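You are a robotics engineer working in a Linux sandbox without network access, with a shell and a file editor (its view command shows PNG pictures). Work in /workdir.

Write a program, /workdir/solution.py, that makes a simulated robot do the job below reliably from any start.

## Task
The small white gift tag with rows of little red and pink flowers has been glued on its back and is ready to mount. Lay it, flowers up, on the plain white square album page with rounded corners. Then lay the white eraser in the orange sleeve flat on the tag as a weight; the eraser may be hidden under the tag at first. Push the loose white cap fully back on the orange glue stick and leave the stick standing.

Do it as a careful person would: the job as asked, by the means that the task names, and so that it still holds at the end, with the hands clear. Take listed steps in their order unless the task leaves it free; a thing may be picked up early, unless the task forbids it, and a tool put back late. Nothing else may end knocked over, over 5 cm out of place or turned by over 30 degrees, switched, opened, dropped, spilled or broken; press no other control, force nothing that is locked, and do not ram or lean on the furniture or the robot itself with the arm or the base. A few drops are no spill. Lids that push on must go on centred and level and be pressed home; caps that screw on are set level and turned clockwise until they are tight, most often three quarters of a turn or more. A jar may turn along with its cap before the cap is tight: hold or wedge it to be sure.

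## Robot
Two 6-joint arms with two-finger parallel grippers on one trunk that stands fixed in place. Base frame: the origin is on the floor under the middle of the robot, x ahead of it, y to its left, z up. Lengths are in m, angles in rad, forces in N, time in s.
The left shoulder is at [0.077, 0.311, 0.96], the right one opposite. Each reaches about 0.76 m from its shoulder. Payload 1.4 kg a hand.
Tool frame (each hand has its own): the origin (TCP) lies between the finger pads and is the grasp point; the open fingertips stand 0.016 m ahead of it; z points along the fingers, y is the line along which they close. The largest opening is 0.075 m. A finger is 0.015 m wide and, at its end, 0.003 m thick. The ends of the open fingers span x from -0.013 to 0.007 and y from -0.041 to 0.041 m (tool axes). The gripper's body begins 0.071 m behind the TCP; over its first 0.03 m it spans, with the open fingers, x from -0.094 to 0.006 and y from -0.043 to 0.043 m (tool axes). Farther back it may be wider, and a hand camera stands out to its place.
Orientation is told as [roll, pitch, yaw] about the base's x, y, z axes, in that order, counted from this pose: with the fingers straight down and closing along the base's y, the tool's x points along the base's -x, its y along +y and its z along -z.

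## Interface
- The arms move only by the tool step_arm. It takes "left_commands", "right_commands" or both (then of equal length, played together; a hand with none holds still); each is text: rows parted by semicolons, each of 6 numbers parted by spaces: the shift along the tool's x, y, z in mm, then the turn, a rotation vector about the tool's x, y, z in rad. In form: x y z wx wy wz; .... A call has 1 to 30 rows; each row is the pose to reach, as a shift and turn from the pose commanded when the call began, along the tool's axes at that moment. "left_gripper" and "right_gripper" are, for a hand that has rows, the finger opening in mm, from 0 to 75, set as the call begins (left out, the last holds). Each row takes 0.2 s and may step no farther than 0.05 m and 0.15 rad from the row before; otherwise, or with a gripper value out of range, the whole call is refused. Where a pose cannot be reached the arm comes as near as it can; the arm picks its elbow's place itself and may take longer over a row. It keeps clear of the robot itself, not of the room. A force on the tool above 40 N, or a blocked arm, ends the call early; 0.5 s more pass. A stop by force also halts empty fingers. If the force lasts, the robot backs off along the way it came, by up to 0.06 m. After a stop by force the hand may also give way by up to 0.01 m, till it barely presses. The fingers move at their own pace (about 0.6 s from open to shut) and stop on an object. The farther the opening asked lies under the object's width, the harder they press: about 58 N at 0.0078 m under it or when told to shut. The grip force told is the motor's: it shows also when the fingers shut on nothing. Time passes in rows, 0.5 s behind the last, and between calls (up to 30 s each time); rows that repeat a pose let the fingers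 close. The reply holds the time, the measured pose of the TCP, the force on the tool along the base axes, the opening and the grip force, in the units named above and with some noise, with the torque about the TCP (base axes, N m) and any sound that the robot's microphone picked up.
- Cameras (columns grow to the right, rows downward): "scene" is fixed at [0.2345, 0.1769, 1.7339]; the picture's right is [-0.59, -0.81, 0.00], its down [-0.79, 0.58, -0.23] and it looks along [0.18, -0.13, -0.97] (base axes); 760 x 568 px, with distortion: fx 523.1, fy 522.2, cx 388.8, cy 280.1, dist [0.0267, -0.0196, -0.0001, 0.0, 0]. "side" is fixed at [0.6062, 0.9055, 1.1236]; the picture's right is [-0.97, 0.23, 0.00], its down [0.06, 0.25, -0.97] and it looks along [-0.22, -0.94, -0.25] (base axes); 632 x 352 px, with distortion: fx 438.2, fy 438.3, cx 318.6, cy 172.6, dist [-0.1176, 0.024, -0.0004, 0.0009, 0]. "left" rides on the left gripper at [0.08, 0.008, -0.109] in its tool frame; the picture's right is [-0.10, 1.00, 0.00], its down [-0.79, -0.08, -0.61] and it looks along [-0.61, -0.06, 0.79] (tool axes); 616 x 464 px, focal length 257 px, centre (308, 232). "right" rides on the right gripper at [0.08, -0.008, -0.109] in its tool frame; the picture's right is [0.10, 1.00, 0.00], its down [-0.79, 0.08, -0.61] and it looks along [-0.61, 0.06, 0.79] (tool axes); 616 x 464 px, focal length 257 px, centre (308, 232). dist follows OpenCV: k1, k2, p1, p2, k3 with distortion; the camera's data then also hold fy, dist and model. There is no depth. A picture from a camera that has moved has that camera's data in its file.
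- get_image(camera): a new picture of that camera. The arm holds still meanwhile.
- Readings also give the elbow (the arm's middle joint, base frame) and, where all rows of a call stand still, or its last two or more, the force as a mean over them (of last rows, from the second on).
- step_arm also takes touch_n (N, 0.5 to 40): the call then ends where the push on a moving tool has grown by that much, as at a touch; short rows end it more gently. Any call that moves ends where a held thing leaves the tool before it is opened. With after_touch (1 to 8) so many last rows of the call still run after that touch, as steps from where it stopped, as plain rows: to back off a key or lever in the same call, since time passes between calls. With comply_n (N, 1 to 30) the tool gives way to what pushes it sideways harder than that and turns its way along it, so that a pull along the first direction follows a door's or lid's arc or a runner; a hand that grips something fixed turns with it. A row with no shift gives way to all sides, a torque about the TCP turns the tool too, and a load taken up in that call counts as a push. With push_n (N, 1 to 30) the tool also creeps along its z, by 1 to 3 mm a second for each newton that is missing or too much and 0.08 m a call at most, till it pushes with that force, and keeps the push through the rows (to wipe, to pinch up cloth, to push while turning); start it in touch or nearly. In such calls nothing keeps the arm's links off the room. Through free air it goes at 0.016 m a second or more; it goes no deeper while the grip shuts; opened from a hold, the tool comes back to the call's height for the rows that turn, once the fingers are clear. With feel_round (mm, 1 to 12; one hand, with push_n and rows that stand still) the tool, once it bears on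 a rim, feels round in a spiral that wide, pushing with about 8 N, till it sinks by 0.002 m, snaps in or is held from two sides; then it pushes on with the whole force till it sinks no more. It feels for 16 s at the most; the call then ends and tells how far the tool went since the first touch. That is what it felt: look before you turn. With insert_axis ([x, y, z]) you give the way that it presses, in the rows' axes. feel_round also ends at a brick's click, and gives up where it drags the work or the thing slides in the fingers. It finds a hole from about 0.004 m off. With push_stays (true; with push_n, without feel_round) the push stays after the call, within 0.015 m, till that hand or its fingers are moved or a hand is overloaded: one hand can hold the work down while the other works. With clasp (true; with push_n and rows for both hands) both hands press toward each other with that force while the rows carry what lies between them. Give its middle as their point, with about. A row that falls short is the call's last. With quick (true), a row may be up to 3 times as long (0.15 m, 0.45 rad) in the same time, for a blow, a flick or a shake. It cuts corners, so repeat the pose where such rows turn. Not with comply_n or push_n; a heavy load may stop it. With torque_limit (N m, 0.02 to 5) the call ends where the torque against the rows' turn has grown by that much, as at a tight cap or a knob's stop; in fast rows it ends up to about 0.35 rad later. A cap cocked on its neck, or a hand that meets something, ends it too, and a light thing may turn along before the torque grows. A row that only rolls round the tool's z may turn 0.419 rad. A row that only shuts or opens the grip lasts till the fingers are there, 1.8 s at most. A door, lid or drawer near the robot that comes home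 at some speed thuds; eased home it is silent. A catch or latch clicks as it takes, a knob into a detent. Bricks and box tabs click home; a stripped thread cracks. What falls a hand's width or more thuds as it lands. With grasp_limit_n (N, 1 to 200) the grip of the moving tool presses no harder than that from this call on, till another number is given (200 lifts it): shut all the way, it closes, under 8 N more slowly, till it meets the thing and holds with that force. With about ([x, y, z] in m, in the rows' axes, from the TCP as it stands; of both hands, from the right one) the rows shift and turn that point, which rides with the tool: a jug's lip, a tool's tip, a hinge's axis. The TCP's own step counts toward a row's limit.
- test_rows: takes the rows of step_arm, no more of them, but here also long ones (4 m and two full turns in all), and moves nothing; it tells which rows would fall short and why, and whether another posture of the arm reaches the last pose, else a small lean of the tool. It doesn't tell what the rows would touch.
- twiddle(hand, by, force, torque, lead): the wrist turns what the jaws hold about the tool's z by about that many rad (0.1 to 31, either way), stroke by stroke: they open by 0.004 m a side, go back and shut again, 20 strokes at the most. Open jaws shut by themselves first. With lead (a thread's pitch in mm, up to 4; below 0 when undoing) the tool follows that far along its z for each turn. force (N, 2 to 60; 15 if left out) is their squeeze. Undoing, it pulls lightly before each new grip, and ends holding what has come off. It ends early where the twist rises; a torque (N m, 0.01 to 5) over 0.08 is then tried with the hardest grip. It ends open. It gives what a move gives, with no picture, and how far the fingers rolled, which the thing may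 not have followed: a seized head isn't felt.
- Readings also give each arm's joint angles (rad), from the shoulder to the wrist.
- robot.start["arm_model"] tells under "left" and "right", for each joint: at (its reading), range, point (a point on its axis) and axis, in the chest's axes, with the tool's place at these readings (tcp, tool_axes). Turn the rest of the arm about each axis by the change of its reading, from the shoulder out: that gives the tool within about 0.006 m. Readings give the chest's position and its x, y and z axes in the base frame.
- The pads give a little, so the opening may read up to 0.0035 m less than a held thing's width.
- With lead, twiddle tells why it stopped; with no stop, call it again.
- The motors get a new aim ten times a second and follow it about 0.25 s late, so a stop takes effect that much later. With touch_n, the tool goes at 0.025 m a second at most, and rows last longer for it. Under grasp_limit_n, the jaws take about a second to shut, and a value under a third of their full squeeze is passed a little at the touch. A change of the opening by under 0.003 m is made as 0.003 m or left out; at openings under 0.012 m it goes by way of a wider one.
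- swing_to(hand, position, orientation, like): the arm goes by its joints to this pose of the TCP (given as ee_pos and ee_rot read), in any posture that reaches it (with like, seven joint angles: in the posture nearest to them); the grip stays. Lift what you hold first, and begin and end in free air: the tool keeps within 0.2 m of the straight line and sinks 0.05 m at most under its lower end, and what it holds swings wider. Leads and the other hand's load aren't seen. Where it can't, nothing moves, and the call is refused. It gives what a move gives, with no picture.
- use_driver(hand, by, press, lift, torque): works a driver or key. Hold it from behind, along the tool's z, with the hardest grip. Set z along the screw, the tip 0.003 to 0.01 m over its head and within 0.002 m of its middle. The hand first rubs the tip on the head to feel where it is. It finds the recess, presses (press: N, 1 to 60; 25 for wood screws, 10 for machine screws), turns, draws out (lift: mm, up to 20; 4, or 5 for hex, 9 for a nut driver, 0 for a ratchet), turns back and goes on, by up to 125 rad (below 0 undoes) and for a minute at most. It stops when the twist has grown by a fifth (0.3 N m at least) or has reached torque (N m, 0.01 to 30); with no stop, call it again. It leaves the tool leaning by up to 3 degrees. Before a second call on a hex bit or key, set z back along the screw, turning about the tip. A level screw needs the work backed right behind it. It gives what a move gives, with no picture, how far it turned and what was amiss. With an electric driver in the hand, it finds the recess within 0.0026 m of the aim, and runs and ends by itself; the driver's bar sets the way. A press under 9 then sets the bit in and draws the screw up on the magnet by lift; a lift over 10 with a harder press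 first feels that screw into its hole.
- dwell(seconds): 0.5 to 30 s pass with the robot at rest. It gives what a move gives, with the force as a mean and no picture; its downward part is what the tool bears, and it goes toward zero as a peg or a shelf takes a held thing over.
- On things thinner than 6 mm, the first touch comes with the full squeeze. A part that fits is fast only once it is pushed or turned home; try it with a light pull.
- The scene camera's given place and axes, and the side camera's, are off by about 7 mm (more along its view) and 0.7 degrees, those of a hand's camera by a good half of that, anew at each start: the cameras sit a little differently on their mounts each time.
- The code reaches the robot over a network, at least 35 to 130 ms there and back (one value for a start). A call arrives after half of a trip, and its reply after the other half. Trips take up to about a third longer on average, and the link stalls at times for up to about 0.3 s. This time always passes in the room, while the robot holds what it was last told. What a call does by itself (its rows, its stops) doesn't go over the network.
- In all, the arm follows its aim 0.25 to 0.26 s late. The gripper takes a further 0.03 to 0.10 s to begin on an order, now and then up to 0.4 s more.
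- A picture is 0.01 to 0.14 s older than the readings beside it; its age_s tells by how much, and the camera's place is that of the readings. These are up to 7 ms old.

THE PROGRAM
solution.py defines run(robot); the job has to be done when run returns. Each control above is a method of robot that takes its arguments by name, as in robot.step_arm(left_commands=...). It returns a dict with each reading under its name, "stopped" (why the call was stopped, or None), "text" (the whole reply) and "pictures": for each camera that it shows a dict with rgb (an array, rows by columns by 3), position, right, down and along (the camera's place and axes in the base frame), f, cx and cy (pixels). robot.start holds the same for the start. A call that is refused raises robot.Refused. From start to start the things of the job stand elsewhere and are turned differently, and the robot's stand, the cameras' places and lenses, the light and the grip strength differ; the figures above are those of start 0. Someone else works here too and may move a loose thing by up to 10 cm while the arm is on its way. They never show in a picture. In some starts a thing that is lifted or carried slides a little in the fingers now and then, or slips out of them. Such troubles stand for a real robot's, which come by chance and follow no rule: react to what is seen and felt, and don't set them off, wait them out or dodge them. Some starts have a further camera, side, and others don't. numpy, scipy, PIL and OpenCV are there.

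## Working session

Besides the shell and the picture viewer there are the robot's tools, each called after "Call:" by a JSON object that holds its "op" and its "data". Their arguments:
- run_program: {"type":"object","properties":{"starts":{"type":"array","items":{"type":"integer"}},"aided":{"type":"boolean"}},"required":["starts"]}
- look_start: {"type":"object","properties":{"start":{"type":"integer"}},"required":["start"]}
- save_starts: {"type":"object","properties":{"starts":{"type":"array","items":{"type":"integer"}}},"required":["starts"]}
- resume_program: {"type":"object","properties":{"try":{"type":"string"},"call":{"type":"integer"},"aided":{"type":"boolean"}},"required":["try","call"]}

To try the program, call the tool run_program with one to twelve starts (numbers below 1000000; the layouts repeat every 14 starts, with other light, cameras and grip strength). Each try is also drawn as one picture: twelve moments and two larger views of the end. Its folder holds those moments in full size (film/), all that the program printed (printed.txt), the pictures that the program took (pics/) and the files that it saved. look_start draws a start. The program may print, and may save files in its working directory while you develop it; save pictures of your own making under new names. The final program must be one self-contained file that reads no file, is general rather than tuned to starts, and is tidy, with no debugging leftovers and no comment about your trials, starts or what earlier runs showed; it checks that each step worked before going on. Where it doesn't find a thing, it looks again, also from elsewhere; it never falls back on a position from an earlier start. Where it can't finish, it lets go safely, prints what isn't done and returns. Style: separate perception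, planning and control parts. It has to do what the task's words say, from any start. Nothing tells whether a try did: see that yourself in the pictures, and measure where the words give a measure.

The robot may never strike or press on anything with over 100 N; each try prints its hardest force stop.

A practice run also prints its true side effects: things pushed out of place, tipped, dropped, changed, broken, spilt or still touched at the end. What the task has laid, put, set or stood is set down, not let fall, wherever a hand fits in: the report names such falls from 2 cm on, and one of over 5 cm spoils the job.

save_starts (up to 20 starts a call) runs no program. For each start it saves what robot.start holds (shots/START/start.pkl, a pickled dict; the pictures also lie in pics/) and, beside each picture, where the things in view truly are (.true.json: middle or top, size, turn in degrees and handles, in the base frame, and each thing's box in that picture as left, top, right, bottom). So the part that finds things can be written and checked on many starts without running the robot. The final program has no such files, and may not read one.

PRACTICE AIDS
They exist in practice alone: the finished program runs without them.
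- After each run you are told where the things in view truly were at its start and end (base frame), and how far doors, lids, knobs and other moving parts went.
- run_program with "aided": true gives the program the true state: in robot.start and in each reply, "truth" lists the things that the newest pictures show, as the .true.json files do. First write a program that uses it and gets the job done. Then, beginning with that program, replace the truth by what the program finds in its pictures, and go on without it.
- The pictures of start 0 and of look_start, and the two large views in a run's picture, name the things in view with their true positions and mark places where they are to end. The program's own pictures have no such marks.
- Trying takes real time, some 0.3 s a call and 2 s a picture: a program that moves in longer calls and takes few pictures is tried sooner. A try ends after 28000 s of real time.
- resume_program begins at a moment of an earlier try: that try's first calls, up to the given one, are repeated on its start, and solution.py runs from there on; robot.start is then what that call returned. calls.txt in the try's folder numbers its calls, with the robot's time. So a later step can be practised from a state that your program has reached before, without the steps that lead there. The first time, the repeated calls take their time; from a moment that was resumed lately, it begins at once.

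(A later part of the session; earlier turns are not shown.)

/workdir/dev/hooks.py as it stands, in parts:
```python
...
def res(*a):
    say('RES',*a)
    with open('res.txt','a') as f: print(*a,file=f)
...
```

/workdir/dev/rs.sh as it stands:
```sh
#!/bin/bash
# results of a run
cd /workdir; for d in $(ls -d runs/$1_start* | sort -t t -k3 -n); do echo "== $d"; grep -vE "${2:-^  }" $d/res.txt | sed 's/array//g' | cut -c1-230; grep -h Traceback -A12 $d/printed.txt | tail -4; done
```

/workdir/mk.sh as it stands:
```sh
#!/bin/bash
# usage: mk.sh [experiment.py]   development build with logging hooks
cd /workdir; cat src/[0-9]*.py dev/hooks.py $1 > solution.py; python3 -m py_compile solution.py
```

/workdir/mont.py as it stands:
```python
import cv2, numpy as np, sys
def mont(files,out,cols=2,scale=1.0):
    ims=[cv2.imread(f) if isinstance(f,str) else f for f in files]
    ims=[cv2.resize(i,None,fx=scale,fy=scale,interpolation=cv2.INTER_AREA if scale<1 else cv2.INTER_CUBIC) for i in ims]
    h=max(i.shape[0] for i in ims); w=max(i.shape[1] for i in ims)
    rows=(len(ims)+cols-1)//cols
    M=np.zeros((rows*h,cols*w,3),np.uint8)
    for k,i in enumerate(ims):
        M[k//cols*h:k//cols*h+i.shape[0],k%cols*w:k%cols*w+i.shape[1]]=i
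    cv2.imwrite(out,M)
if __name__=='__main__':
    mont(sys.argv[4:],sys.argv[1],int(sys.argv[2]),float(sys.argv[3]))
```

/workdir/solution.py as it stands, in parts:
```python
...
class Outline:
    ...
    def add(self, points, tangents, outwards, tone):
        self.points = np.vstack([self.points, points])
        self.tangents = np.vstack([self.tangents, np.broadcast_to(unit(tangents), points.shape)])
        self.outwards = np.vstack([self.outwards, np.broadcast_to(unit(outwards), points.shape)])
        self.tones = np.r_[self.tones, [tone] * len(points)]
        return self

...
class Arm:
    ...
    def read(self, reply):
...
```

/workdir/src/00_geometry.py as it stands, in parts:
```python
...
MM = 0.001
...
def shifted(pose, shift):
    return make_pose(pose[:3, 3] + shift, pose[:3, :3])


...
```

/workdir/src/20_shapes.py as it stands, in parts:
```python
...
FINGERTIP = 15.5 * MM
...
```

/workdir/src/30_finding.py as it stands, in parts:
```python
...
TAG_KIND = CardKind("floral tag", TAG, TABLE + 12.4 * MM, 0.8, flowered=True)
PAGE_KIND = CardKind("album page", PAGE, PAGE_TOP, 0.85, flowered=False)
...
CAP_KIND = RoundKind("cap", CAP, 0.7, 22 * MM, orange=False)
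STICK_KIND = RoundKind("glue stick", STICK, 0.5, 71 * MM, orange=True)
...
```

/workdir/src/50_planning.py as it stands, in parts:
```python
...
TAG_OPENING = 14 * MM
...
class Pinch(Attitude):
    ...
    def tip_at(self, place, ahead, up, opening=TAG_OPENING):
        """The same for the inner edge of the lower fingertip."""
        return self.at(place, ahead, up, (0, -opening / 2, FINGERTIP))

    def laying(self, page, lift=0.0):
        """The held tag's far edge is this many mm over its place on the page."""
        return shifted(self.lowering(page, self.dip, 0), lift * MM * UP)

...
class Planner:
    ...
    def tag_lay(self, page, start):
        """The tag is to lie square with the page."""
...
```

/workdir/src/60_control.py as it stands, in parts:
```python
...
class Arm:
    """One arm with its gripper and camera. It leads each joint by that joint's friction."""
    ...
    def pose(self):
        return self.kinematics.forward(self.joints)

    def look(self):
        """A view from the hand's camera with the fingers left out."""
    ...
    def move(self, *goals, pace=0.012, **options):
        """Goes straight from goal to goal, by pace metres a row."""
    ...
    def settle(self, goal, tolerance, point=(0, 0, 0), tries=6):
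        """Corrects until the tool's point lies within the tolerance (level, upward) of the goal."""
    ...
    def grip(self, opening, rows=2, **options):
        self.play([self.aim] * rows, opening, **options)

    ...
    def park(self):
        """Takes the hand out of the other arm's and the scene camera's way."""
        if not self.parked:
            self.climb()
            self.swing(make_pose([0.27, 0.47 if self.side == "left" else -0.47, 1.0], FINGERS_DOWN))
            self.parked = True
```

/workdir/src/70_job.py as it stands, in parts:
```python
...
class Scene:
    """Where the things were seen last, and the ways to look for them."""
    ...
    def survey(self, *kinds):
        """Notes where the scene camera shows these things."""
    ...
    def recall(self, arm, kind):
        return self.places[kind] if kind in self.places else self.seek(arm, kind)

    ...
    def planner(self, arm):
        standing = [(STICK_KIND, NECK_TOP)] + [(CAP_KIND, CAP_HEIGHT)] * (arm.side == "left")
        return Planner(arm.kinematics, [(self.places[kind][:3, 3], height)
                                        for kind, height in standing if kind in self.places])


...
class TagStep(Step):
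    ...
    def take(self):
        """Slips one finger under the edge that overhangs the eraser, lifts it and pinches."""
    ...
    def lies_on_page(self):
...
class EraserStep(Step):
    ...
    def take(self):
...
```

```bash
cd /workdir && sed 's/array//g' runs/036_start21/res.txt | cut -c1-200; echo; grep -n -B12 -A22 "TROUBLE the left arm was stopped" runs/036_start28/dev.txt | cut -c1-220
```

```text
tag on page [-2.56 -3.59] 0 ('true', ([-1., -3.,  1.]), -148.0, 34.0)
  eraser z [-5.21  1.52 27.77] (([-5.,  0., 28.]),)
  eraser z [-4.81 -1.44 12.98] (([-5., -3., 13.]),)
eraser [0.52 0.15 0.3 ] ('true', ([-1., -2.,  6.]), -146.0, -148.0)
  over neck [  2.3   -0.65 -10.19] (([-15.,   2.,  61.]),)
  over neck [ 1.37  0.68 -0.73] (([-13.,   0.,  51.]),)
  seat [ 5.27 -0.3   0.18] tilt [ 9.16 -1.08  0.  ] z -1.3  ((0.853, 0), 9)
  seat [1.62 0.94 0.34] tilt [-0.69 -0.1   0.  ] z -1.1  ((0.853, 3), 0)
  seat [2.59 1.02 0.02] tilt [2.66 0.02 0.  ] z -0.4  ((0.853, 2), 3)
  seat [-1.72  0.   13.61] tilt [-4.16 -0.36  0.  ] z 8.6  ((0.843, 5), 5)
  seat [-1.48  0.02 14.31] tilt [-2.25 -0.06  0.  ] z 11.6 snap ((0.841, 4), 4)
  seat [-1.06  0.08 12.77] tilt [ 2.2  -0.48  0.  ] z 11.3 snap ((0.841, 3), 3)
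  capped 0.80 open 0.47
END tag[445,25,761]-148/0 page[446,28,760]34/0 eraser[444,23,767]-146/0 stick[502,-343,803]-141/0 cap[502,-343,841]-110/0

83-    fits eraser [(0.88, 1.0, 1), (0.88, 1.0, 1), (0.88, 1.0, 1)]
84-    level miss -0.1 [-0.27 -1.42] errors [ 0.   0.7  0.4  1.   0.1 -2.6  5.5  3.4  5.1]
85-  track eraser [-0.64 -0.39  0.    0.12 -0.16  0.27]
86-    l t 54.1 p [541.2 265.7 777.7] lag [-2.5 -1.4 -6.9] lead [ 5. 14.  3. -6.  9. 11.] F [0.2 0.8 1.5] w 74.9 g 0.1  
87-    l t 54.9 p [542.7 264.9 779.4] lag [ 5.  -1.4  6.5] lead [ 2. -9. -7. -4.  2.  1.] F [ 0.5  1.6 -3.7] w 74.9 g 0.1  
88-    l t 57.6 p [542.8 265.4 779.4] lag [ 4.9 -1.9  6.5] lead [ 4. -9. -7. -4.  2.  2.] F [ 0.5 -0.1  0.3] w 61.6 g 9.7  
89-    l t 59.2 p [539.7 267.7 795.5] lag [ 6.5 -2.6 12.6] lead [  4. -18. -16.   8.   1.   2.] F [ 2.2 -0.6 -4.2] w 61.6 g 9.3  
90-    PIC 13 left
91-    held 0.11 [0.91, 0.91, 0.91] [-0.58  0.63 -0.71 -0.41 -0.9  -0.09]
92-  plan lay the eraser score 1.00 [(5, 62)]
93-    l t 62.3 p [526.2 184.7 796.4] lag [ -35.5 -189.8    2. ] lead [ 397.  221. -428.  300.  190.  424.] F [0.1 0.9 1. ] w 36.5 g 0.0 stopped in row 8 (left hand): the held thing left the tool; the commanded pose is n
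94-    TEXT ['stopped in row 8 (left hand): the held thing left the tool; the commanded pose is now the measured one']
95:RES TROUBLE the left arm was stopped (stopped in row 8 (left hand): the held thing left the tool; the commanded pose is now the measured one) tag[503,-1,761]-84/0 page[502,-4,760]-84/0 eraser[546,262,781]-90/1 stick[5
96-    l t 64.0 p [526.5 184.1 814.8] lag [ 2.7 -0.3 10.2] lead [ -1. -21.  -3.   5.   2.   2.] F [ 0.6 -0.1 -3.3] w 11.8 g 0.0  
97-  plan lay the eraser score 1.00 [(5, 62)]
98-    l t 68.0 p [492.5  -2.2 803. ] lag [-0.1 -0.3 -5.2] lead [ 2. 14. -7.  0.  5.  6.] F [-4.2  3.6  0.5] w 0.0 g 0.1  
99-RES TROUBLE the load has slipped out of the fingers tag[503,-1,761]-84/0 page[502,-4,760]-84/0 eraser[546,262,781]-90/1 stick[564,-86,803]30/0 cap[490,-150,777]-90/0
100-    l t 69.7 p [493.5  -2.2 822.9] lag [ 1.4 -1.8 10.3] lead [  1. -20.  -0.   2.   0.   1.] F [-1.4  2.3 -1.6] w 0.0 g 0.2  
101-    l t 71.1 p [493.8  -2.  823.2] lag [ 1.1 -2.  10. ] lead [  2. -20.   1.   1.   2.   1.] F [ 0.9  0.1 -2. ] w 74.9 g 0.0  
102-    l t 73.2 p [493.3   0.9 900.7] lag [ 1.4 -3.7  9.5] lead [  4.  -0. -33.  19.   1.   4.] F [ 3.1 -1.8 -3. ] w 74.9 g 0.1  
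103-    l t 74.4 p [509.  268.6 896.7] lag [-0.9 -1.1  3.4] lead [  0. -11.   5.   0.  -7.  -3.] F [ 6.6 -1.3  1.6] w 74.9 g 0.1  
104-    l t 75.3 p [508.6 268.8 896.2] lag [-0.5 -1.3  3.9] lead [  1. -11.   2.   1.  -7.  -4.] F [ 4.2  0.7 -0.3] w 74.9 g 0.1  
105-    PIC 14 left
106-    fits eraser [(0.86, 1.0, 1), (0.31, 1.0, 1), (0.11, 1.0, 0)]
107-    level miss 0.5 [ 0.55 -0.35] errors [ 0.   0.7  0.3  0.9  0.  -2.6  5.4  3.4  5.3]
108-  plan move the eraser score 1.00 [(0, 62), (5, 62)]
109-    l t 78.2 p [537.2 223.4 806.4] lag [ 2.3 -0.8 -2.7] lead [  2.  15. -16.   4.   5.   3.] F [-2.   0.9  1.3] w 74.9 g 0.0  
110-    PIC 15 left
111-    fits eraser [(0.86, 1.0, 1), (0.86, 1.0, 1), (0.86, 1.0, 1)]
112-    level miss -0.6 [-0.1  -1.52] errors [ 0.   0.7  0.3  0.9 -0.1 -2.6  5.4  3.4  5. ]
113-  track eraser [-3.62 -1.69  0.    0.67  1.29  0.73]
114-  plan move the eraser score 1.00 [(0, 62), (5, 62)]
115-    l t 79.8 p [529.7 222.1 788.8] lag [-1.8 -0.6 -6.4] lead [  3.  12.   6. -10.   5.   6.] F [0.7 1.1 2.9] w 74.9 g 0.2  
116-    l t 80.7 p [532.3 223.4 790.3] lag [ 3.2 -3.2  8.1] lead [  6. -15.  -3.   0.   3.   4.] F [ 2.1 -0.7 -2.3] w 74.9 g 0.1  
117-    l t 81.5 p [530.8 223.7 789.5] lag [ 2.4 -3.2  3.5] lead [ 7. -3. -7.  1.  5.  4.] F [-2.9  1.  -0.7] w 74.9 g 0.0  
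```

```bash
cd /workdir && cat dev/load.py | head -60; for s in $(seq 0 13); do python3 - <<EOF
import json,glob
f=sorted(glob.glob('shots/$s/**/*scene*.true.json',recursive=True))[0]
t=json.load(open(f)); t=t if isinstance(t,list) else t.get('things',t)
d={x['name']:x for x in t}
g=lambda n:(d[n].get('centre') or d[n].get('middle'))[:2] if n in d else None
print($s,*[(n,g(n)) for n in ('floral tag','album page','glue stick cap','glue stick')])
EOF
done
```

```text
import glob,pickle,json,os,sys
_src=''.join(open(f).read() for f in sorted(glob.glob('/workdir/src/[0-9]*.py')))
exec(compile(_src,'all','exec'))
np.set_printoptions(precision=2,suppress=True,linewidth=170)
def start(s): return pickle.load(open(f'/workdir/shots/{s}/start.pkl','rb'))
def true_things(s):
    th={}
    for f in glob.glob(f'/workdir/shots/{s}/pics/*.true.json'):
        for t in json.load(open(f))['things']: th[t['name']]=t
    return th
def draw(view,items,scale=3,pad=25,box=None):
    im=cv2.resize(view.rgb.astype('uint8')[...,::-1],None,fx=scale,fy=scale,interpolation=cv2.INTER_CUBIC); allp=[]
    for k,(shape,pose) in enumerate(items):
        o=shape.outline(apply(inverse(pose),view.pose[:3,3])); _,px,n=o.seen(view,pose); allp.append(px)
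        for p,ok in zip(px,view.shows(px)): cv2.circle(im,tuple(np.round((p+.5)*scale-.5).astype(int).clip(-9999,9999).tolist()),1,[(0,255,0),(255,255,0),(255,0,255),(0,255,255)][k%4] if ok else (0,0,255),-1)
    if box is None:
        a=np.vstack(allp); box=np.r_[a.min(0)-pad,a.max(0)+pad]
    b=(np.array(box).clip(0,None)*scale).astype(int)
    return im[b[1]:b[3],b[0]:b[2]]
sys.path.insert(0,'/workdir')
from mont import mont
def record(*a): pass
def keep(*a): pass
def say(*a): pass
def res(*a): pass
def pics(run):
    out=[]
    with open(f'/workdir/runs/{run}/pics.pkl','rb') as f:
        while True:
            try: out.append(pickle.load(f))
            except EOFError: return out
def view_of(p):
    v=View(p['picture'],p['pose'])
    if p['side']:
        for hull in Fingers(p['opening']).hulls: v.hide(apply(p['tool'],hull),2)
    return v
def nominal_mount(side):
    sign = 1 if side == "left" else -1
    along, right = [-0.6092, -0.0597 * sign, 0.7908], [-0.0975 * sign, 0.9952, 0]
    return make_pose([0.08, 0.008 * sign, -0.109], axes_from(along, np.cross(along, right)))
0 ('floral tag', [0.549, 0.26]) ('album page', [0.501, -0.004]) ('glue stick cap', [0.49, -0.15]) ('glue stick', [0.564, -0.086])
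1 ('floral tag', [0.499, 0.26]) ('album page', [0.464, -0.014]) ('glue stick cap', [0.44, -0.15]) ('glue stick', [0.477, -0.237])
2 ('floral tag', [0.499, 0.26]) ('album page', [0.594, 0.105]) ('glue stick cap', [0.44, -0.15]) ('glue stick', [0.596, -0.162])
3 ('floral tag', [0.499, 0.26]) ('album page', [0.531, 0.076]) ('glue stick cap', [0.44, -0.15]) ('glue stick', [0.544, -0.124])
4 ('floral tag', [0.499, 0.21]) ('album page', [0.586, -0.077]) ('glue stick cap', [0.44, -0.2]) ('glue stick', [0.453, -0.326])
5 ('floral tag', [0.499, 0.21]) ('album page', [0.452, 0.008]) ('glue stick cap', [0.44, -0.2]) ('glue stick', [0.591, -0.196])
6 ('floral tag', [0.499, 0.26]) ('album page', [0.531, -0.038]) ('glue stick cap', [0.44, -0.15]) ('glue stick', [0.603, -0.134])
7 ('floral tag', [0.499, 0.21]) ('album page', [0.446, 0.028]) ('glue stick cap', [0.44, -0.2]) ('glue stick', [0.515, -0.344])
8 ('floral tag', [0.549, 0.21]) ('album page', [0.571, 0.095]) ('glue stick cap', [0.49, -0.2]) ('glue stick', [0.464, -0.254])
9 ('floral tag', [0.449, 0.26]) ('album page', [0.499, 0.016]) ('glue stick cap', [0.39, -0.15]) ('glue stick', [0.445, -0.126])
10 ('floral tag', [0.499, 0.21]) ('album page', [0.482, -0.049]) ('glue stick cap', [0.44, -0.2]) ('glue stick', [0.491, -0.258])
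11 ('floral tag', [0.499, 0.21]) ('album page', [0.523, 0.034]) ('glue stick cap', [0.44, -0.2]) ('glue stick', [0.622, -0.227])
12 ('floral tag', [0.549, 0.21]) ('album page', [0.674, -0.007]) ('glue stick cap', [0.49, -0.2]) ('glue stick', [0.543, -0.143])
13 ('floral tag', [0.499, 0.21]) ('album page', [0.559, 0.062]) ('glue stick cap', [0.44, -0.2]) ('glue stick', [0.61, -0.207])
```

```bash
cd /workdir && cp -r src src_v3 && cat > mkfinal.sh <<'EOF'
#!/bin/bash
# the final program: the sources without the lines that only serve development
cd /workdir; cat src/[0-9]*.py | grep -v '# DEV$' > solution.py; python3 -m py_compile solution.py && python3 dev/lint.py
EOF
chmod +x mkfinal.sh
cat > dev/lint.py <<'EOF'
import ast,re,builtins,collections
src=open('/workdir/solution.py').read(); tree=ast.parse(src); lines=src.splitlines()
print(len(lines),'lines; longer than 100:',[i+1 for i,l in enumerate(lines) if len(l)>100])
words=collections.Counter(re.findall(r'[A-Za-z_]\w*',src))
defs=set()
for n in ast.walk(tree):
    if isinstance(n,(ast.FunctionDef,ast.ClassDef)): defs.add(n.name)
    if isinstance(n,ast.Name) and isinstance(n.ctx,ast.Store): defs.add(n.id)
    if isinstance(n,ast.Attribute) and isinstance(n.ctx,ast.Store): defs.add(n.attr)
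    if isinstance(n,ast.arg): defs.add(n.arg)
    if isinstance(n,ast.alias): defs.add(n.asname or n.name)
    if isinstance(n,ast.ExceptHandler) and n.name: defs.add(n.name)
print('used once:',sorted(d for d in defs if words[d]==1))
print('undefined:',sorted({n.id for n in ast.walk(tree) if isinstance(n,ast.Name) and n.id not in defs and not hasattr(builtins,n.id)}))
for f in ast.walk(tree):
    if isinstance(f,ast.FunctionDef):
        st={n.id for n in ast.walk(f) if isinstance(n,ast.Name) and isinstance(n.ctx,ast.Store)}|{a.arg for a in f.args.args}
        ld={n.id for n in ast.walk(f) if isinstance(n,ast.Name) and isinstance(n.ctx,ast.Load)}
        un=st-ld-{'_','self'}
        if un: print('unused in',f.name,un)
for c in ast.walk(tree):
    if isinstance(c,ast.ClassDef):
        sets=lambda fs:{n.attr for f in fs for n in ast.walk(f) if isinstance(n,ast.Attribute) and isinstance(n.ctx,ast.Store) and isinstance(n.value,ast.Name) and n.value.id=='self'}
        fs=[f for f in c.body if isinstance(f,ast.FunctionDef)]
        late=sets([f for f in fs if f.name!='__init__'])-sets([f for f in fs if f.name=='__init__'])
        if late: print('set outside __init__ in',c.name,late)
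EOF
./mkfinal.sh; ./mk.sh; cat dev/x1.py
```

```text
1593 lines; longer than 100: [172, 361, 438, 605, 610, 618, 642, 648, 650, 662, 668, 679, 691, 702, 704, 778, 787, 817, 870, 878, 891, 923, 936, 937, 943, 946, 952, 953, 973, 978, 981, 984, 1030, 1071, 1072, 1105, 1118, 1148, 1199, 1221, 1237, 1258, 1334, 1342, 1375, 1496, 1503, 1526, 1528]
used once: []
undefined: []
unused in outline {'eye'}
unused in outline {'eye'}
set outside __init__ in Arm {'opening', 'joints', 'reading', 'parked'}
set outside __init__ in TagStep {'twist'}
set outside __init__ in EraserStep {'dip'}
set outside __init__ in CapStep {'dip', 'yaw'}
LIFT=0
def tr(arm,label):
    arm.look(); t=_LAST.get('floral tag'); p=_LAST.get('album page')
    res(label,'p',(arm.pose[:3,3]/MM).round(1),'lag',(step_between(arm.reading,arm.aim)[:3]/MM).round(1),t and (t['centre'],t['tilt'],t['foot_top_z']),p and (p['centre'],p['tilt'],p['foot_top_z']))
def lay(self):
    scene, arm = self.scene, self.arm
    scene.survey(PAGE_KIND)
    page = scene.recall(arm, PAGE_KIND)
    pinch = scene.planner(arm).tag_lay(page, arm.pose)
    arm.move(shifted(pinch.laying(page, 25), -0.02 * pinch.ahead), hold=1)
    page = self.page(0.04)
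    pinch = scene.planner(arm).tag_lay(page, arm.pose)
    arm.move(pinch.laying(page, 9), pace=0.006, hold=1)
    page = self.page(0.015)
    arm.move(pinch.laying(page,LIFT),pace=.005,hold=1); tr(arm,'down')
    arm.load, self.yaw = None, pinch.yaw + self.twist
    arm.grip(8 * MM, 3); tr(arm,'open')
    arm.move(pinch.lowering(page, 14 * DEG, TAG_OPENING), pace=0.003, opening=TAG_OPENING); tr(arm,'lowered')
    arm.move(pinch.tip_at(page[:3, 3], -38, 11),pace=0.003); tr(arm,'out')
    arm.move(pinch.tip_at(page[:3, 3], -46, 40)); tr(arm,'end')
def run(robot):
    scene, left, right = Scene(robot), Arm(robot, "left"), Arm(robot, "right")
    right.park()
    s=TagStep(scene,left); scene.survey(TAG_KIND, PAGE_KIND, STICK_KIND, CAP_KIND)
    s.take(); lay(s)
```

```bash
cd /workdir && cat > dev/x2.py <<'EOF'
EXIT=22
def tr(arm,label):
    arm.look(); t=_LAST.get('floral tag'); p=_LAST.get('album page')
    res(label,'p',(arm.pose[:3,3]/MM).round(1),t and (t['centre'],t['tilt'],t['foot_top_z']),p and (p['centre'],p['tilt'],p['foot_top_z']))
def lay(self):
    scene, arm = self.scene, self.arm
    scene.survey(PAGE_KIND)
    page = scene.recall(arm, PAGE_KIND)
    pinch = scene.planner(arm).tag_lay(page, arm.pose)
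    arm.move(shifted(pinch.laying(page, 25), -0.02 * pinch.ahead), hold=1)
    page = self.page(0.04)
    pinch = scene.planner(arm).tag_lay(page, arm.pose)
    arm.move(pinch.laying(page, 9), pace=0.006, hold=1)
    page = self.page(0.015)
    arm.settle(pinch.laying(page), (1.5 * MM, 1.5 * MM), (0, 0, FINGERTIP))
    arm.load, self.yaw = None, pinch.yaw + self.twist
    arm.grip(8 * MM, 3)
    arm.move(pinch.tip_at(page[:3, 3], -18, EXIT), pace=0.003, opening=TAG_OPENING); tr(arm,'lowered')
    arm.move(pinch.tip_at(page[:3, 3], -38, EXIT),pace=0.003); tr(arm,'out')
    arm.move(pinch.tip_at(page[:3, 3], -46, 40)); tr(arm,'end')
def run(robot):
    scene, left, right = Scene(robot), Arm(robot, "left"), Arm(robot, "right")
    right.park()
    s=TagStep(scene,left); scene.survey(TAG_KIND, PAGE_KIND, STICK_KIND, CAP_KIND)
    s.take(); lay(s); res(s.lies_on_page())
EOF
./mk.sh dev/x2.py
```

```text
(no output)
```

Call:
{"op": "run_program", "data": {"starts": [0,1,2,3,4,5], "aided": true}}

```text
start 0: the program ran to its end; ended at 43 s after 40 calls; force stops 0; side effects: none; picture: runs/037_start0/film.png
truly, at the start (base frame, m): floral tag middle [0.549, 0.26, 0.772], turned -90.0 degrees; album page middle [0.501, -0.004, 0.76], turned -84.0 degrees; eraser middle [0.55, 0.26, 0.766], turned -90.0 degrees; glue stick middle [0.564, -0.086, 0.803], turned 30.0 degrees; glue stick cap middle [0.49, -0.15, 0.777], turned -90.0 degrees; glue core middle [0.564, -0.086, 0.823], slid to -0.0 (shut 0.0, open 0.012); glue stick knob middle [0.564, -0.086, 0.764], turned to -0.0 degrees (shut 0.0, open 720.0)
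truly, at the end (base frame, m): floral tag middle [0.501, -0.003, 0.761], turned -86.0 degrees; album page middle [0.502, -0.004, 0.76], turned -84.0 degrees; eraser middle [0.55, 0.26, 0.766], turned -90.0 degrees; glue stick middle [0.564, -0.086, 0.803], turned 30.0 degrees; glue core middle [0.564, -0.086, 0.823], slid to -0.0 (shut 0.0, open 0.012); glue stick knob middle [0.564, -0.086, 0.764], turned to -0.0 degrees (shut 0.0, open 720.0); glue stick cap middle [0.49, -0.15, 0.777], turned -90.0 degrees; sewing clip middle [0.817, 0.152, 0.765], turned 4.0 degrees; clip jaw middle [0.819, 0.152, 0.768], turned to 2.0 degrees (shut 0.0, open 32.0); glue bottle middle [0.851, 0.114, 0.782], turned 146.0 degrees; bone folder middle [0.836, -0.061, 0.765], turned -174.0 degrees; pear card middle [0.825, -0.118, 0.776], turned 23.0 degrees; offcut card middle [0.829, -0.171, 0.76], turned 19.0 degrees; booklet cover middle [0.864, 0.142, 0.764], turned to -0.0 degrees (shut 0.0, open 178.0); booklet middle [0.864, 0.143, 0.763], turned -78.0 degrees
truly, parts that move: glue core slides from 0 (shut) to 12 (open) mm: -0 at the start, -0 to -0 on the way, -0 at the end; glue stick knob turns from 0 (shut) to 720 (open) degrees: -0 at the start, -0 to -0 on the way, -0 at the end; clip jaw turns from 0 (shut) to 32 (open) degrees: 2 at the start, 2 to 2 on the way, 2 at the end; tag end turns from 0 (shut) to 80 (open) degrees: 0 at the start, 0 to 0 on the way, 0 at the end; tin lid turns from 0 (shut) to 115 (open) degrees: -0 at the start, -0 to -0 on the way, -0 at the end; booklet cover turns from 0 (shut) to 178 (open) degrees: -0 at the start, -0 to -0 on the way, -0 at the end; tag end turns from 0 (shut) to 80 (open) degrees: -0 at the start, -0 to -0 on the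 way, -0 at the end

start 1: the program ran to its end; ended at 45 s after 42 calls; force stops 0; side effects: none; picture: runs/037_start1/film.png
truly, at the start (base frame, m): floral tag middle [0.499, 0.26, 0.772], turned -90.0 degrees; album page middle [0.464, -0.014, 0.76], turned -2.0 degrees; eraser middle [0.5, 0.26, 0.766], turned -90.0 degrees; glue stick middle [0.477, -0.237, 0.803], turned -41.0 degrees; glue stick cap middle [0.44, -0.15, 0.777], turned -90.0 degrees; glue core middle [0.477, -0.237, 0.823], slid to -0.0 (shut 0.0, open 0.012); glue stick knob middle [0.477, -0.237, 0.764], turned to -0.0 degrees (shut 0.0, open 720.0)
truly, at the end (base frame, m): floral tag middle [0.462, -0.012, 0.761], turned -96.0 degrees; album page middle [0.464, -0.014, 0.76], turned -2.0 degrees; eraser middle [0.5, 0.26, 0.766], turned -90.0 degrees; glue stick middle [0.477, -0.237, 0.803], turned -41.0 degrees; glue stick cap middle [0.44, -0.15, 0.777], turned -90.0 degrees; glue core middle [0.477, -0.237, 0.823], slid to -0.0 (shut 0.0, open 0.012); glue stick knob middle [0.477, -0.237, 0.764], turned to -0.0 degrees (shut 0.0, open 720.0); sewing clip middle [0.767, 0.152, 0.765], turned 4.0 degrees; clip jaw middle [0.769, 0.152, 0.768], turned to 2.0 degrees (shut 0.0, open 32.0); glue bottle middle [0.801, 0.114, 0.782], turned 146.0 degrees; pear card middle [0.775, -0.118, 0.776], turned 23.0 degrees; bone folder middle [0.786, -0.061, 0.765], turned -174.0 degrees; offcut card middle [0.779, -0.171, 0.76], turned 19.0 degrees; booklet cover middle [0.814, 0.142, 0.764], turned to -0.0 degrees (shut 0.0, open 178.0); booklet middle [0.814, 0.143, 0.763], turned -78.0 degrees; floral-backed gift tag middle [0.83, 0.166, 0.765], turned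 -177.0 degrees
truly, parts that move: glue core slides from 0 (shut) to 12 (open) mm: -0 at the start, -0 to -0 on the way, -0 at the end; glue stick knob turns from 0 (shut) to 720 (open) degrees: -0 at the start, -0 to -0 on the way, -0 at the end; tag end turns from 0 (shut) to 80 (open) degrees: 0 at the start, 0 to 0 on the way, 0 at the end; clip jaw turns from 0 (shut) to 32 (open) degrees: 2 at the start, 2 to 2 on the way, 2 at the end; tin lid turns from 0 (shut) to 115 (open) degrees: -0 at the start, -0 to -0 on the way, -0 at the end; booklet cover turns from 0 (shut) to 178 (open) degrees: -0 at the start, -0 to -0 on the way, -0 at the end; tag end turns from 0 (shut) to 80 (open) degrees: 0 at the start, 0 to 0 on the way, 0 at the end; tag end turns from 0 (shut) to 80 (open) degrees: -0 at the start, -0 to -0 on the way, -0 at the end

start 2: the program ran to its end; ended at 40 s after 39 calls; force stops 0; side effects: none; picture: runs/037_start2/film.png
truly, at the start (base frame, m): floral tag middle [0.499, 0.26, 0.772], turned -90.0 degrees; album page middle [0.594, 0.105, 0.76], turned 44.0 degrees; eraser middle [0.5, 0.26, 0.766], turned -90.0 degrees; glue stick middle [0.596, -0.162, 0.803], turned -56.0 degrees; glue stick cap middle [0.44, -0.15, 0.777], turned -90.0 degrees; glue core middle [0.596, -0.162, 0.823], slid to -0.0 (shut 0.0, open 0.012); glue stick knob middle [0.596, -0.162, 0.764], turned to -0.0 degrees (shut 0.0, open 720.0)
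truly, at the end (base frame, m): floral tag middle [0.595, 0.102, 0.761], turned -136.0 degrees; album page middle [0.595, 0.104, 0.76], turned 44.0 degrees; eraser middle [0.5, 0.26, 0.766], turned -90.0 degrees; glue stick middle [0.596, -0.162, 0.803], turned -56.0 degrees; clip jaw middle [0.769, 0.152, 0.768], turned to 2.0 degrees (shut 0.0, open 32.0); sewing clip middle [0.767, 0.152, 0.765], turned 4.0 degrees; glue bottle middle [0.801, 0.114, 0.782], turned 146.0 degrees; booklet cover middle [0.814, 0.142, 0.764], turned to -0.0 degrees (shut 0.0, open 178.0); booklet middle [0.814, 0.143, 0.763], turned -78.0 degrees; glue core middle [0.596, -0.162, 0.823], slid to -0.0 (shut 0.0, open 0.012); floral-backed gift tag middle [0.83, 0.166, 0.765], turned -177.0 degrees; tag end middle [0.83, 0.191, 0.766], turned to -0.0 degrees (shut 0.0, open 80.0); glue stick knob middle [0.596, -0.162, 0.764], turned to -0.0 degrees (shut 0.0, open 720.0); glue stick cap middle [0.44, -0.15, 0.777], turned -90.0 degrees; bone folder middle [0.786, -0.061, 0.765], turned -174.0 degrees; cutting mat middle [0.85, 0.1, 0.761], turned -90.0 degrees
truly, parts that move: glue core slides from 0 (shut) to 12 (open) mm: -0 at the start, -0 to -0 on the way, -0 at the end; glue stick knob turns from 0 (shut) to 720 (open) degrees: -0 at the start, -0 to -0 on the way, -0 at the end; clip jaw turns from 0 (shut) to 32 (open) degrees: 2 at the start, 2 to 2 on the way, 2 at the end; tag end turns from 0 (shut) to 80 (open) degrees: 0 at the start, 0 to 0 on the way, 0 at the end; tin lid turns from 0 (shut) to 115 (open) degrees: -0 at the start, -0 to -0 on the way, -0 at the end; booklet cover turns from 0 (shut) to 178 (open) degrees: -0 at the start, -0 to -0 on the way, -0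 at the end; tag end turns from 0 (shut) to 80 (open) degrees: -0 at the start, -0 to -0 on the way, -0 at the end; tag end turns from 0 (shut) to 80 (open) degrees: 0 at the start, 0 to 0 on the way, 0 at the end

start 3: the program ran to its end; ended at 40 s after 39 calls; force stops 0; side effects: none; picture: runs/037_start3/film.png
truly, at the start (base frame, m): floral tag middle [0.499, 0.26, 0.772], turned -90.0 degrees; album page middle [0.531, 0.076, 0.76], turned 136.0 degrees; eraser middle [0.5, 0.26, 0.766], turned -90.0 degrees; glue stick middle [0.544, -0.124, 0.803], turned -104.0 degrees; glue stick cap middle [0.44, -0.15, 0.777], turned -90.0 degrees; glue core middle [0.544, -0.124, 0.823], slid to -0.0 (shut 0.0, open 0.012); glue stick knob middle [0.544, -0.124, 0.764], turned to -0.0 degrees (shut 0.0, open 720.0)
truly, at the end (base frame, m): floral tag middle [0.533, 0.072, 0.761], turned -135.0 degrees; album page middle [0.532, 0.075, 0.76], turned 136.0 degrees; eraser middle [0.499, 0.26, 0.766], turned -90.0 degrees; glue stick middle [0.544, -0.124, 0.803], turned -104.0 degrees; glue core middle [0.544, -0.124, 0.823], slid to -0.0 (shut 0.0, open 0.012); glue stick knob middle [0.544, -0.124, 0.764], turned to -0.0 degrees (shut 0.0, open 720.0); glue stick cap middle [0.44, -0.15, 0.777], turned -90.0 degrees; sewing clip middle [0.767, 0.152, 0.765], turned 4.0 degrees; clip jaw middle [0.769, 0.152, 0.768], turned to 2.0 degrees (shut 0.0, open 32.0); glue bottle middle [0.801, 0.114, 0.782], turned 146.0 degrees; booklet cover middle [0.814, 0.142, 0.764], turned to -0.0 degrees (shut 0.0, open 178.0); booklet middle [0.814, 0.143, 0.763], turned -78.0 degrees; bone folder middle [0.786, -0.061, 0.765], turned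 -174.0 degrees; floral-backed gift tag middle [0.83, 0.166, 0.765], turned -177.0 degrees; pear card middle [0.775, -0.118, 0.776], turned 23.0 degrees; tag end middle [0.83, 0.191, 0.766], turned to -0.0 degrees (shut 0.0, open 80.0)
truly, parts that move: glue core slides from 0 (shut) to 12 (open) mm: -0 at the start, -0 to -0 on the way, -0 at the end; glue stick knob turns from 0 (shut) to 720 (open) degrees: -0 at the start, -0 to -0 on the way, -0 at the end; clip jaw turns from 0 (shut) to 32 (open) degrees: 2 at the start, 2 to 2 on the way, 2 at the end; tag end turns from 0 (shut) to 80 (open) degrees: 0 at the start, 0 to 0 on the way, -0 at the end; tin lid turns from 0 (shut) to 115 (open) degrees: -0 at the start, -0 to -0 on the way, -0 at the end; booklet cover turns from 0 (shut) to 178 (open) degrees: -0 at the start, -0 to -0 on the way, -0 at the end; tag end turns from 0 (shut) to 80 (open) degrees: 0 at the start, 0 to 0 on the way, 0 at the end; tag end turns from 0 (shut) to 80 (open) degrees: -0 at the start, -0 to -0 on the way, -0 at the end

start 4: the program ran to its end; ended at 44 s after 39 calls; force stops 0; side effects: none; picture: runs/037_start4/film.png
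truly, at the start (base frame, m): floral tag middle [0.499, 0.21, 0.772], turned -90.0 degrees; album page middle [0.586, -0.077, 0.76], turned -80.0 degrees; eraser middle [0.5, 0.21, 0.766], turned -90.0 degrees; glue stick middle [0.453, -0.326, 0.803], turned -100.0 degrees; glue core middle [0.453, -0.326, 0.823], slid to -0.0 (shut 0.0, open 0.012); glue stick cap middle [0.44, -0.2, 0.777], turned -90.0 degrees; glue stick knob middle [0.453, -0.326, 0.764], turned to -0.0 degrees (shut 0.0, open 720.0); plain gift tag middle [0.683, 0.415, 0.76], turned 121.0 degrees
truly, at the end (base frame, m): floral tag middle [0.586, -0.079, 0.761], turned -90.0 degrees; album page middle [0.587, -0.078, 0.76], turned -80.0 degrees; eraser middle [0.5, 0.21, 0.766], turned -90.0 degrees; glue stick middle [0.453, -0.326, 0.803], turned -100.0 degrees; glue stick cap middle [0.44, -0.2, 0.777], turned -90.0 degrees; glue core middle [0.453, -0.326, 0.823], slid to -0.0 (shut 0.0, open 0.012); glue bottle middle [0.801, 0.064, 0.782], turned 146.0 degrees; bone folder middle [0.786, -0.111, 0.765], turned -174.0 degrees; pear card middle [0.775, -0.168, 0.776], turned 23.0 degrees; sewing clip middle [0.767, 0.102, 0.765], turned 4.0 degrees; clip jaw middle [0.769, 0.102, 0.768], turned to 2.0 degrees (shut 0.0, open 32.0); glue stick knob middle [0.453, -0.326, 0.764], turned to -0.0 degrees (shut 0.0, open 720.0); offcut card middle [0.779, -0.221, 0.76], turned 19.0 degrees; booklet cover middle [0.814, 0.092, 0.764], turned to -0.0 degrees (shut 0.0, open 178.0); booklet middle [0.814, 0.093, 0.763], turned -78.0 degrees; cutting mat middle [0.85, 0.05, 0.761], turned -90.0 degrees
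truly, parts that move: glue core slides from 0 (shut) to 12 (open) mm: -0 at the start, -0 to -0 on the way, -0 at the end; glue stick knob turns from 0 (shut) to 720 (open) degrees: -0 at the start, -0 to -0 on the way, -0 at the end; clip jaw turns from 0 (shut) to 32 (open) degrees: 2 at the start, 2 to 2 on the way, 2 at the end; tag end turns from 0 (shut) to 80 (open) degrees: 0 at the start, 0 to 0 on the way, 0 at the end; tin lid turns from 0 (shut) to 115 (open) degrees: -0 at the start, -0 to -0 on the way, -0 at the end; booklet cover turns from 0 (shut) to 178 (open) degrees: -0 at the start, -0 to -0 on the way, -0 at the end; tag end turns from 0 (shut) to 80 (open) degrees: 0 at the start, 0 to 0 on the way, 0 at the end; tag end turns from 0 (shut) to 80 (open) degrees: -0 at the start, -0 to -0 on the way, -0 at the end

start 5: the program ran to its end; ended at 43 s after 39 calls; force stops 0; side effects: none; picture: runs/037_start5/film.png
truly, at the start (base frame, m): floral tag middle [0.499, 0.21, 0.772], turned -90.0 degrees; album page middle [0.452, 0.008, 0.76], turned 45.0 degrees; eraser middle [0.5, 0.21, 0.766], turned -90.0 degrees; glue stick middle [0.591, -0.196, 0.803], turned 0.0 degrees; glue stick cap middle [0.44, -0.2, 0.777], turned -90.0 degrees; glue core middle [0.591, -0.196, 0.823], slid to -0.0 (shut 0.0, open 0.012); glue stick knob middle [0.591, -0.196, 0.764], turned to -0.0 degrees (shut 0.0, open 720.0)
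truly, at the end (base frame, m): floral tag middle [0.451, 0.008, 0.761], turned -135.0 degrees; album page middle [0.452, 0.007, 0.76], turned 45.0 degrees; eraser middle [0.499, 0.21, 0.766], turned -90.0 degrees; glue stick middle [0.591, -0.196, 0.803], turned 0.0 degrees; glue stick cap middle [0.44, -0.2, 0.777], turned -90.0 degrees; glue core middle [0.591, -0.196, 0.823], slid to -0.0 (shut 0.0, open 0.012); glue stick knob middle [0.591, -0.196, 0.764], turned to -0.0 degrees (shut 0.0, open 720.0); sewing clip middle [0.767, 0.102, 0.765], turned 4.0 degrees; clip jaw middle [0.769, 0.102, 0.768], turned to 2.0 degrees (shut 0.0, open 32.0); glue bottle middle [0.801, 0.064, 0.782], turned 146.0 degrees; bone folder middle [0.786, -0.111, 0.765], turned -174.0 degrees; booklet cover middle [0.814, 0.092, 0.764], turned to -0.0 degrees (shut 0.0, open 178.0); booklet middle [0.814, 0.093, 0.763], turned -78.0 degrees; pear card middle [0.775, -0.168, 0.776], turned 23.0 degrees; floral-backed gift tag middle [0.83, 0.116, 0.765], turned -177.0 degrees
truly, parts that move: glue core slides from 0 (shut) to 12 (open) mm: -0 at the start, -0 to -0 on the way, -0 at the end; glue stick knob turns from 0 (shut) to 720 (open) degrees: -0 at the start, -0 to -0 on the way, -0 at the end; clip jaw turns from 0 (shut) to 32 (open) degrees: 2 at the start, 2 to 2 on the way, 2 at the end; tag end turns from 0 (shut) to 80 (open) degrees: 0 at the start, 0 to 0 on the way, 0 at the end; tin lid turns from 0 (shut) to 115 (open) degrees: -0 at the start, -0 to -0 on the way, -0 at the end; booklet cover turns from 0 (shut) to 178 (open) degrees: -0 at the start, -0 to -0 on the way, -0 at the end; tag end turns from 0 (shut) to 80 (open) degrees: -0 at the start, -0 to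 -0 on the way, -0 at the end; tag end turns from 0 (shut) to 80 (open) degrees: 0 at the start, 0 to 0 on the way, 0 at the end
```

```bash
cd /workdir && dev/rs.sh 037 XXX
```

```text
== runs/037_start0
lowered p [465.2   0.5 793.6] ([0.503, -0.003, 0.771], 24, [0.76, 0.781]) ([0.502, -0.004, 0.76], 0, [0.76, 0.76])
out p [446.3  -2.5 794.6] ([0.501, -0.003, 0.761], 0, [0.76, 0.761]) ([0.502, -0.004, 0.76], 0, [0.76, 0.76])
end p [439.1  -4.1 813.7] ([0.501, -0.003, 0.761], 0, [0.76, 0.761]) ([0.502, -0.004, 0.76], 0, [0.76, 0.76])
tag on page [-0.24 -1.6 ] -3 ('true', ([-1.,  1.,  1.]), -86.0, -84.0)
True
== runs/037_start1
lowered p [423.5  -5.8 793.6] ([0.465, -0.013, 0.771], 25, [0.76, 0.782]) ([0.464, -0.014, 0.76], 0, [0.76, 0.76])
out p [404.3  -8.2 795.5] ([0.462, -0.012, 0.761], 0, [0.76, 0.761]) ([0.464, -0.014, 0.76], 0, [0.76, 0.76])
end p [397.9  -9.5 813.7] ([0.462, -0.012, 0.761], 0, [0.76, 0.761]) ([0.464, -0.014, 0.76], 0, [0.76, 0.76])
tag on page [-2.29 -0.43] -2 ('true', ([-2.,  2.,  1.]), -96.0, -2.0)
True
== runs/037_start2
lowered p [573.8 118.3 796.5] ([0.596, 0.101, 0.772], 26, [0.76, 0.783]) ([0.595, 0.104, 0.76], 0, [0.76, 0.76])
out p [558.1 132.7 794. ] ([0.595, 0.102, 0.761], 0, [0.76, 0.761]) ([0.595, 0.104, 0.76], 0, [0.76, 0.76])
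end p [554.7 138.3 814.9] ([0.595, 0.102, 0.761], 0, [0.76, 0.761]) ([0.595, 0.104, 0.76], 0, [0.76, 0.76])
tag on page [-2.18 -2.92] 1 ('true', ([ 0., -2.,  1.]), -136.0, 44.0)
True
== runs/037_start3
lowered p [512.5  99.7 795.7] ([0.533, 0.072, 0.761], 0, [0.76, 0.761]) ([0.532, 0.075, 0.76], 0, [0.76, 0.76])
out p [496.4 116.  793.3] ([0.533, 0.072, 0.761], 0, [0.76, 0.761]) ([0.532, 0.075, 0.76], 0, [0.76, 0.76])
end p [491.5 121.1 813.4] ([0.533, 0.072, 0.761], 0, [0.76, 0.761]) ([0.532, 0.075, 0.76], 0, [0.76, 0.76])
tag on page [-1.33 -5.07] 0 ('true', ([ 1., -3.,  1.]), -135.0, 136.0)
True
== runs/037_start4
lowered p [558.2 -82.1 795.6] ([0.589, -0.079, 0.772], 26, [0.76, 0.783]) ([0.587, -0.078, 0.76], 0, [0.76, 0.76])
out p [537.8 -81.6 794.9] ([0.586, -0.079, 0.761], 0, [0.76, 0.761]) ([0.587, -0.078, 0.76], 0, [0.76, 0.76])
end p [529.1 -82.  814.1] ([0.586, -0.079, 0.761], 0, [0.76, 0.761]) ([0.587, -0.078, 0.76], 0, [0.76, 0.76])
tag on page [-0.25 -2.9 ] -10 ('true', ([-1., -1.,  1.]), -90.0, -80.0)
True
== runs/037_start5
lowered p [427.4  29.5 794. ] ([0.453, 0.006, 0.771], 25, [0.76, 0.782]) ([0.452, 0.007, 0.76], 0, [0.76, 0.76])
out p [413.   43.5 793.7] ([0.451, 0.008, 0.761], 0, [0.76, 0.761]) ([0.452, 0.007, 0.76], 0, [0.76, 0.76])
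end p [408.1  47.8 814.1] ([0.451, 0.008, 0.761], 0, [0.76, 0.761]) ([0.452, 0.007, 0.76], 0, [0.76, 0.76])
tag on page [-3.23 -1.52] 0 ('true', ([-1.,  1.,  1.]), -135.0, 45.0)
True
```

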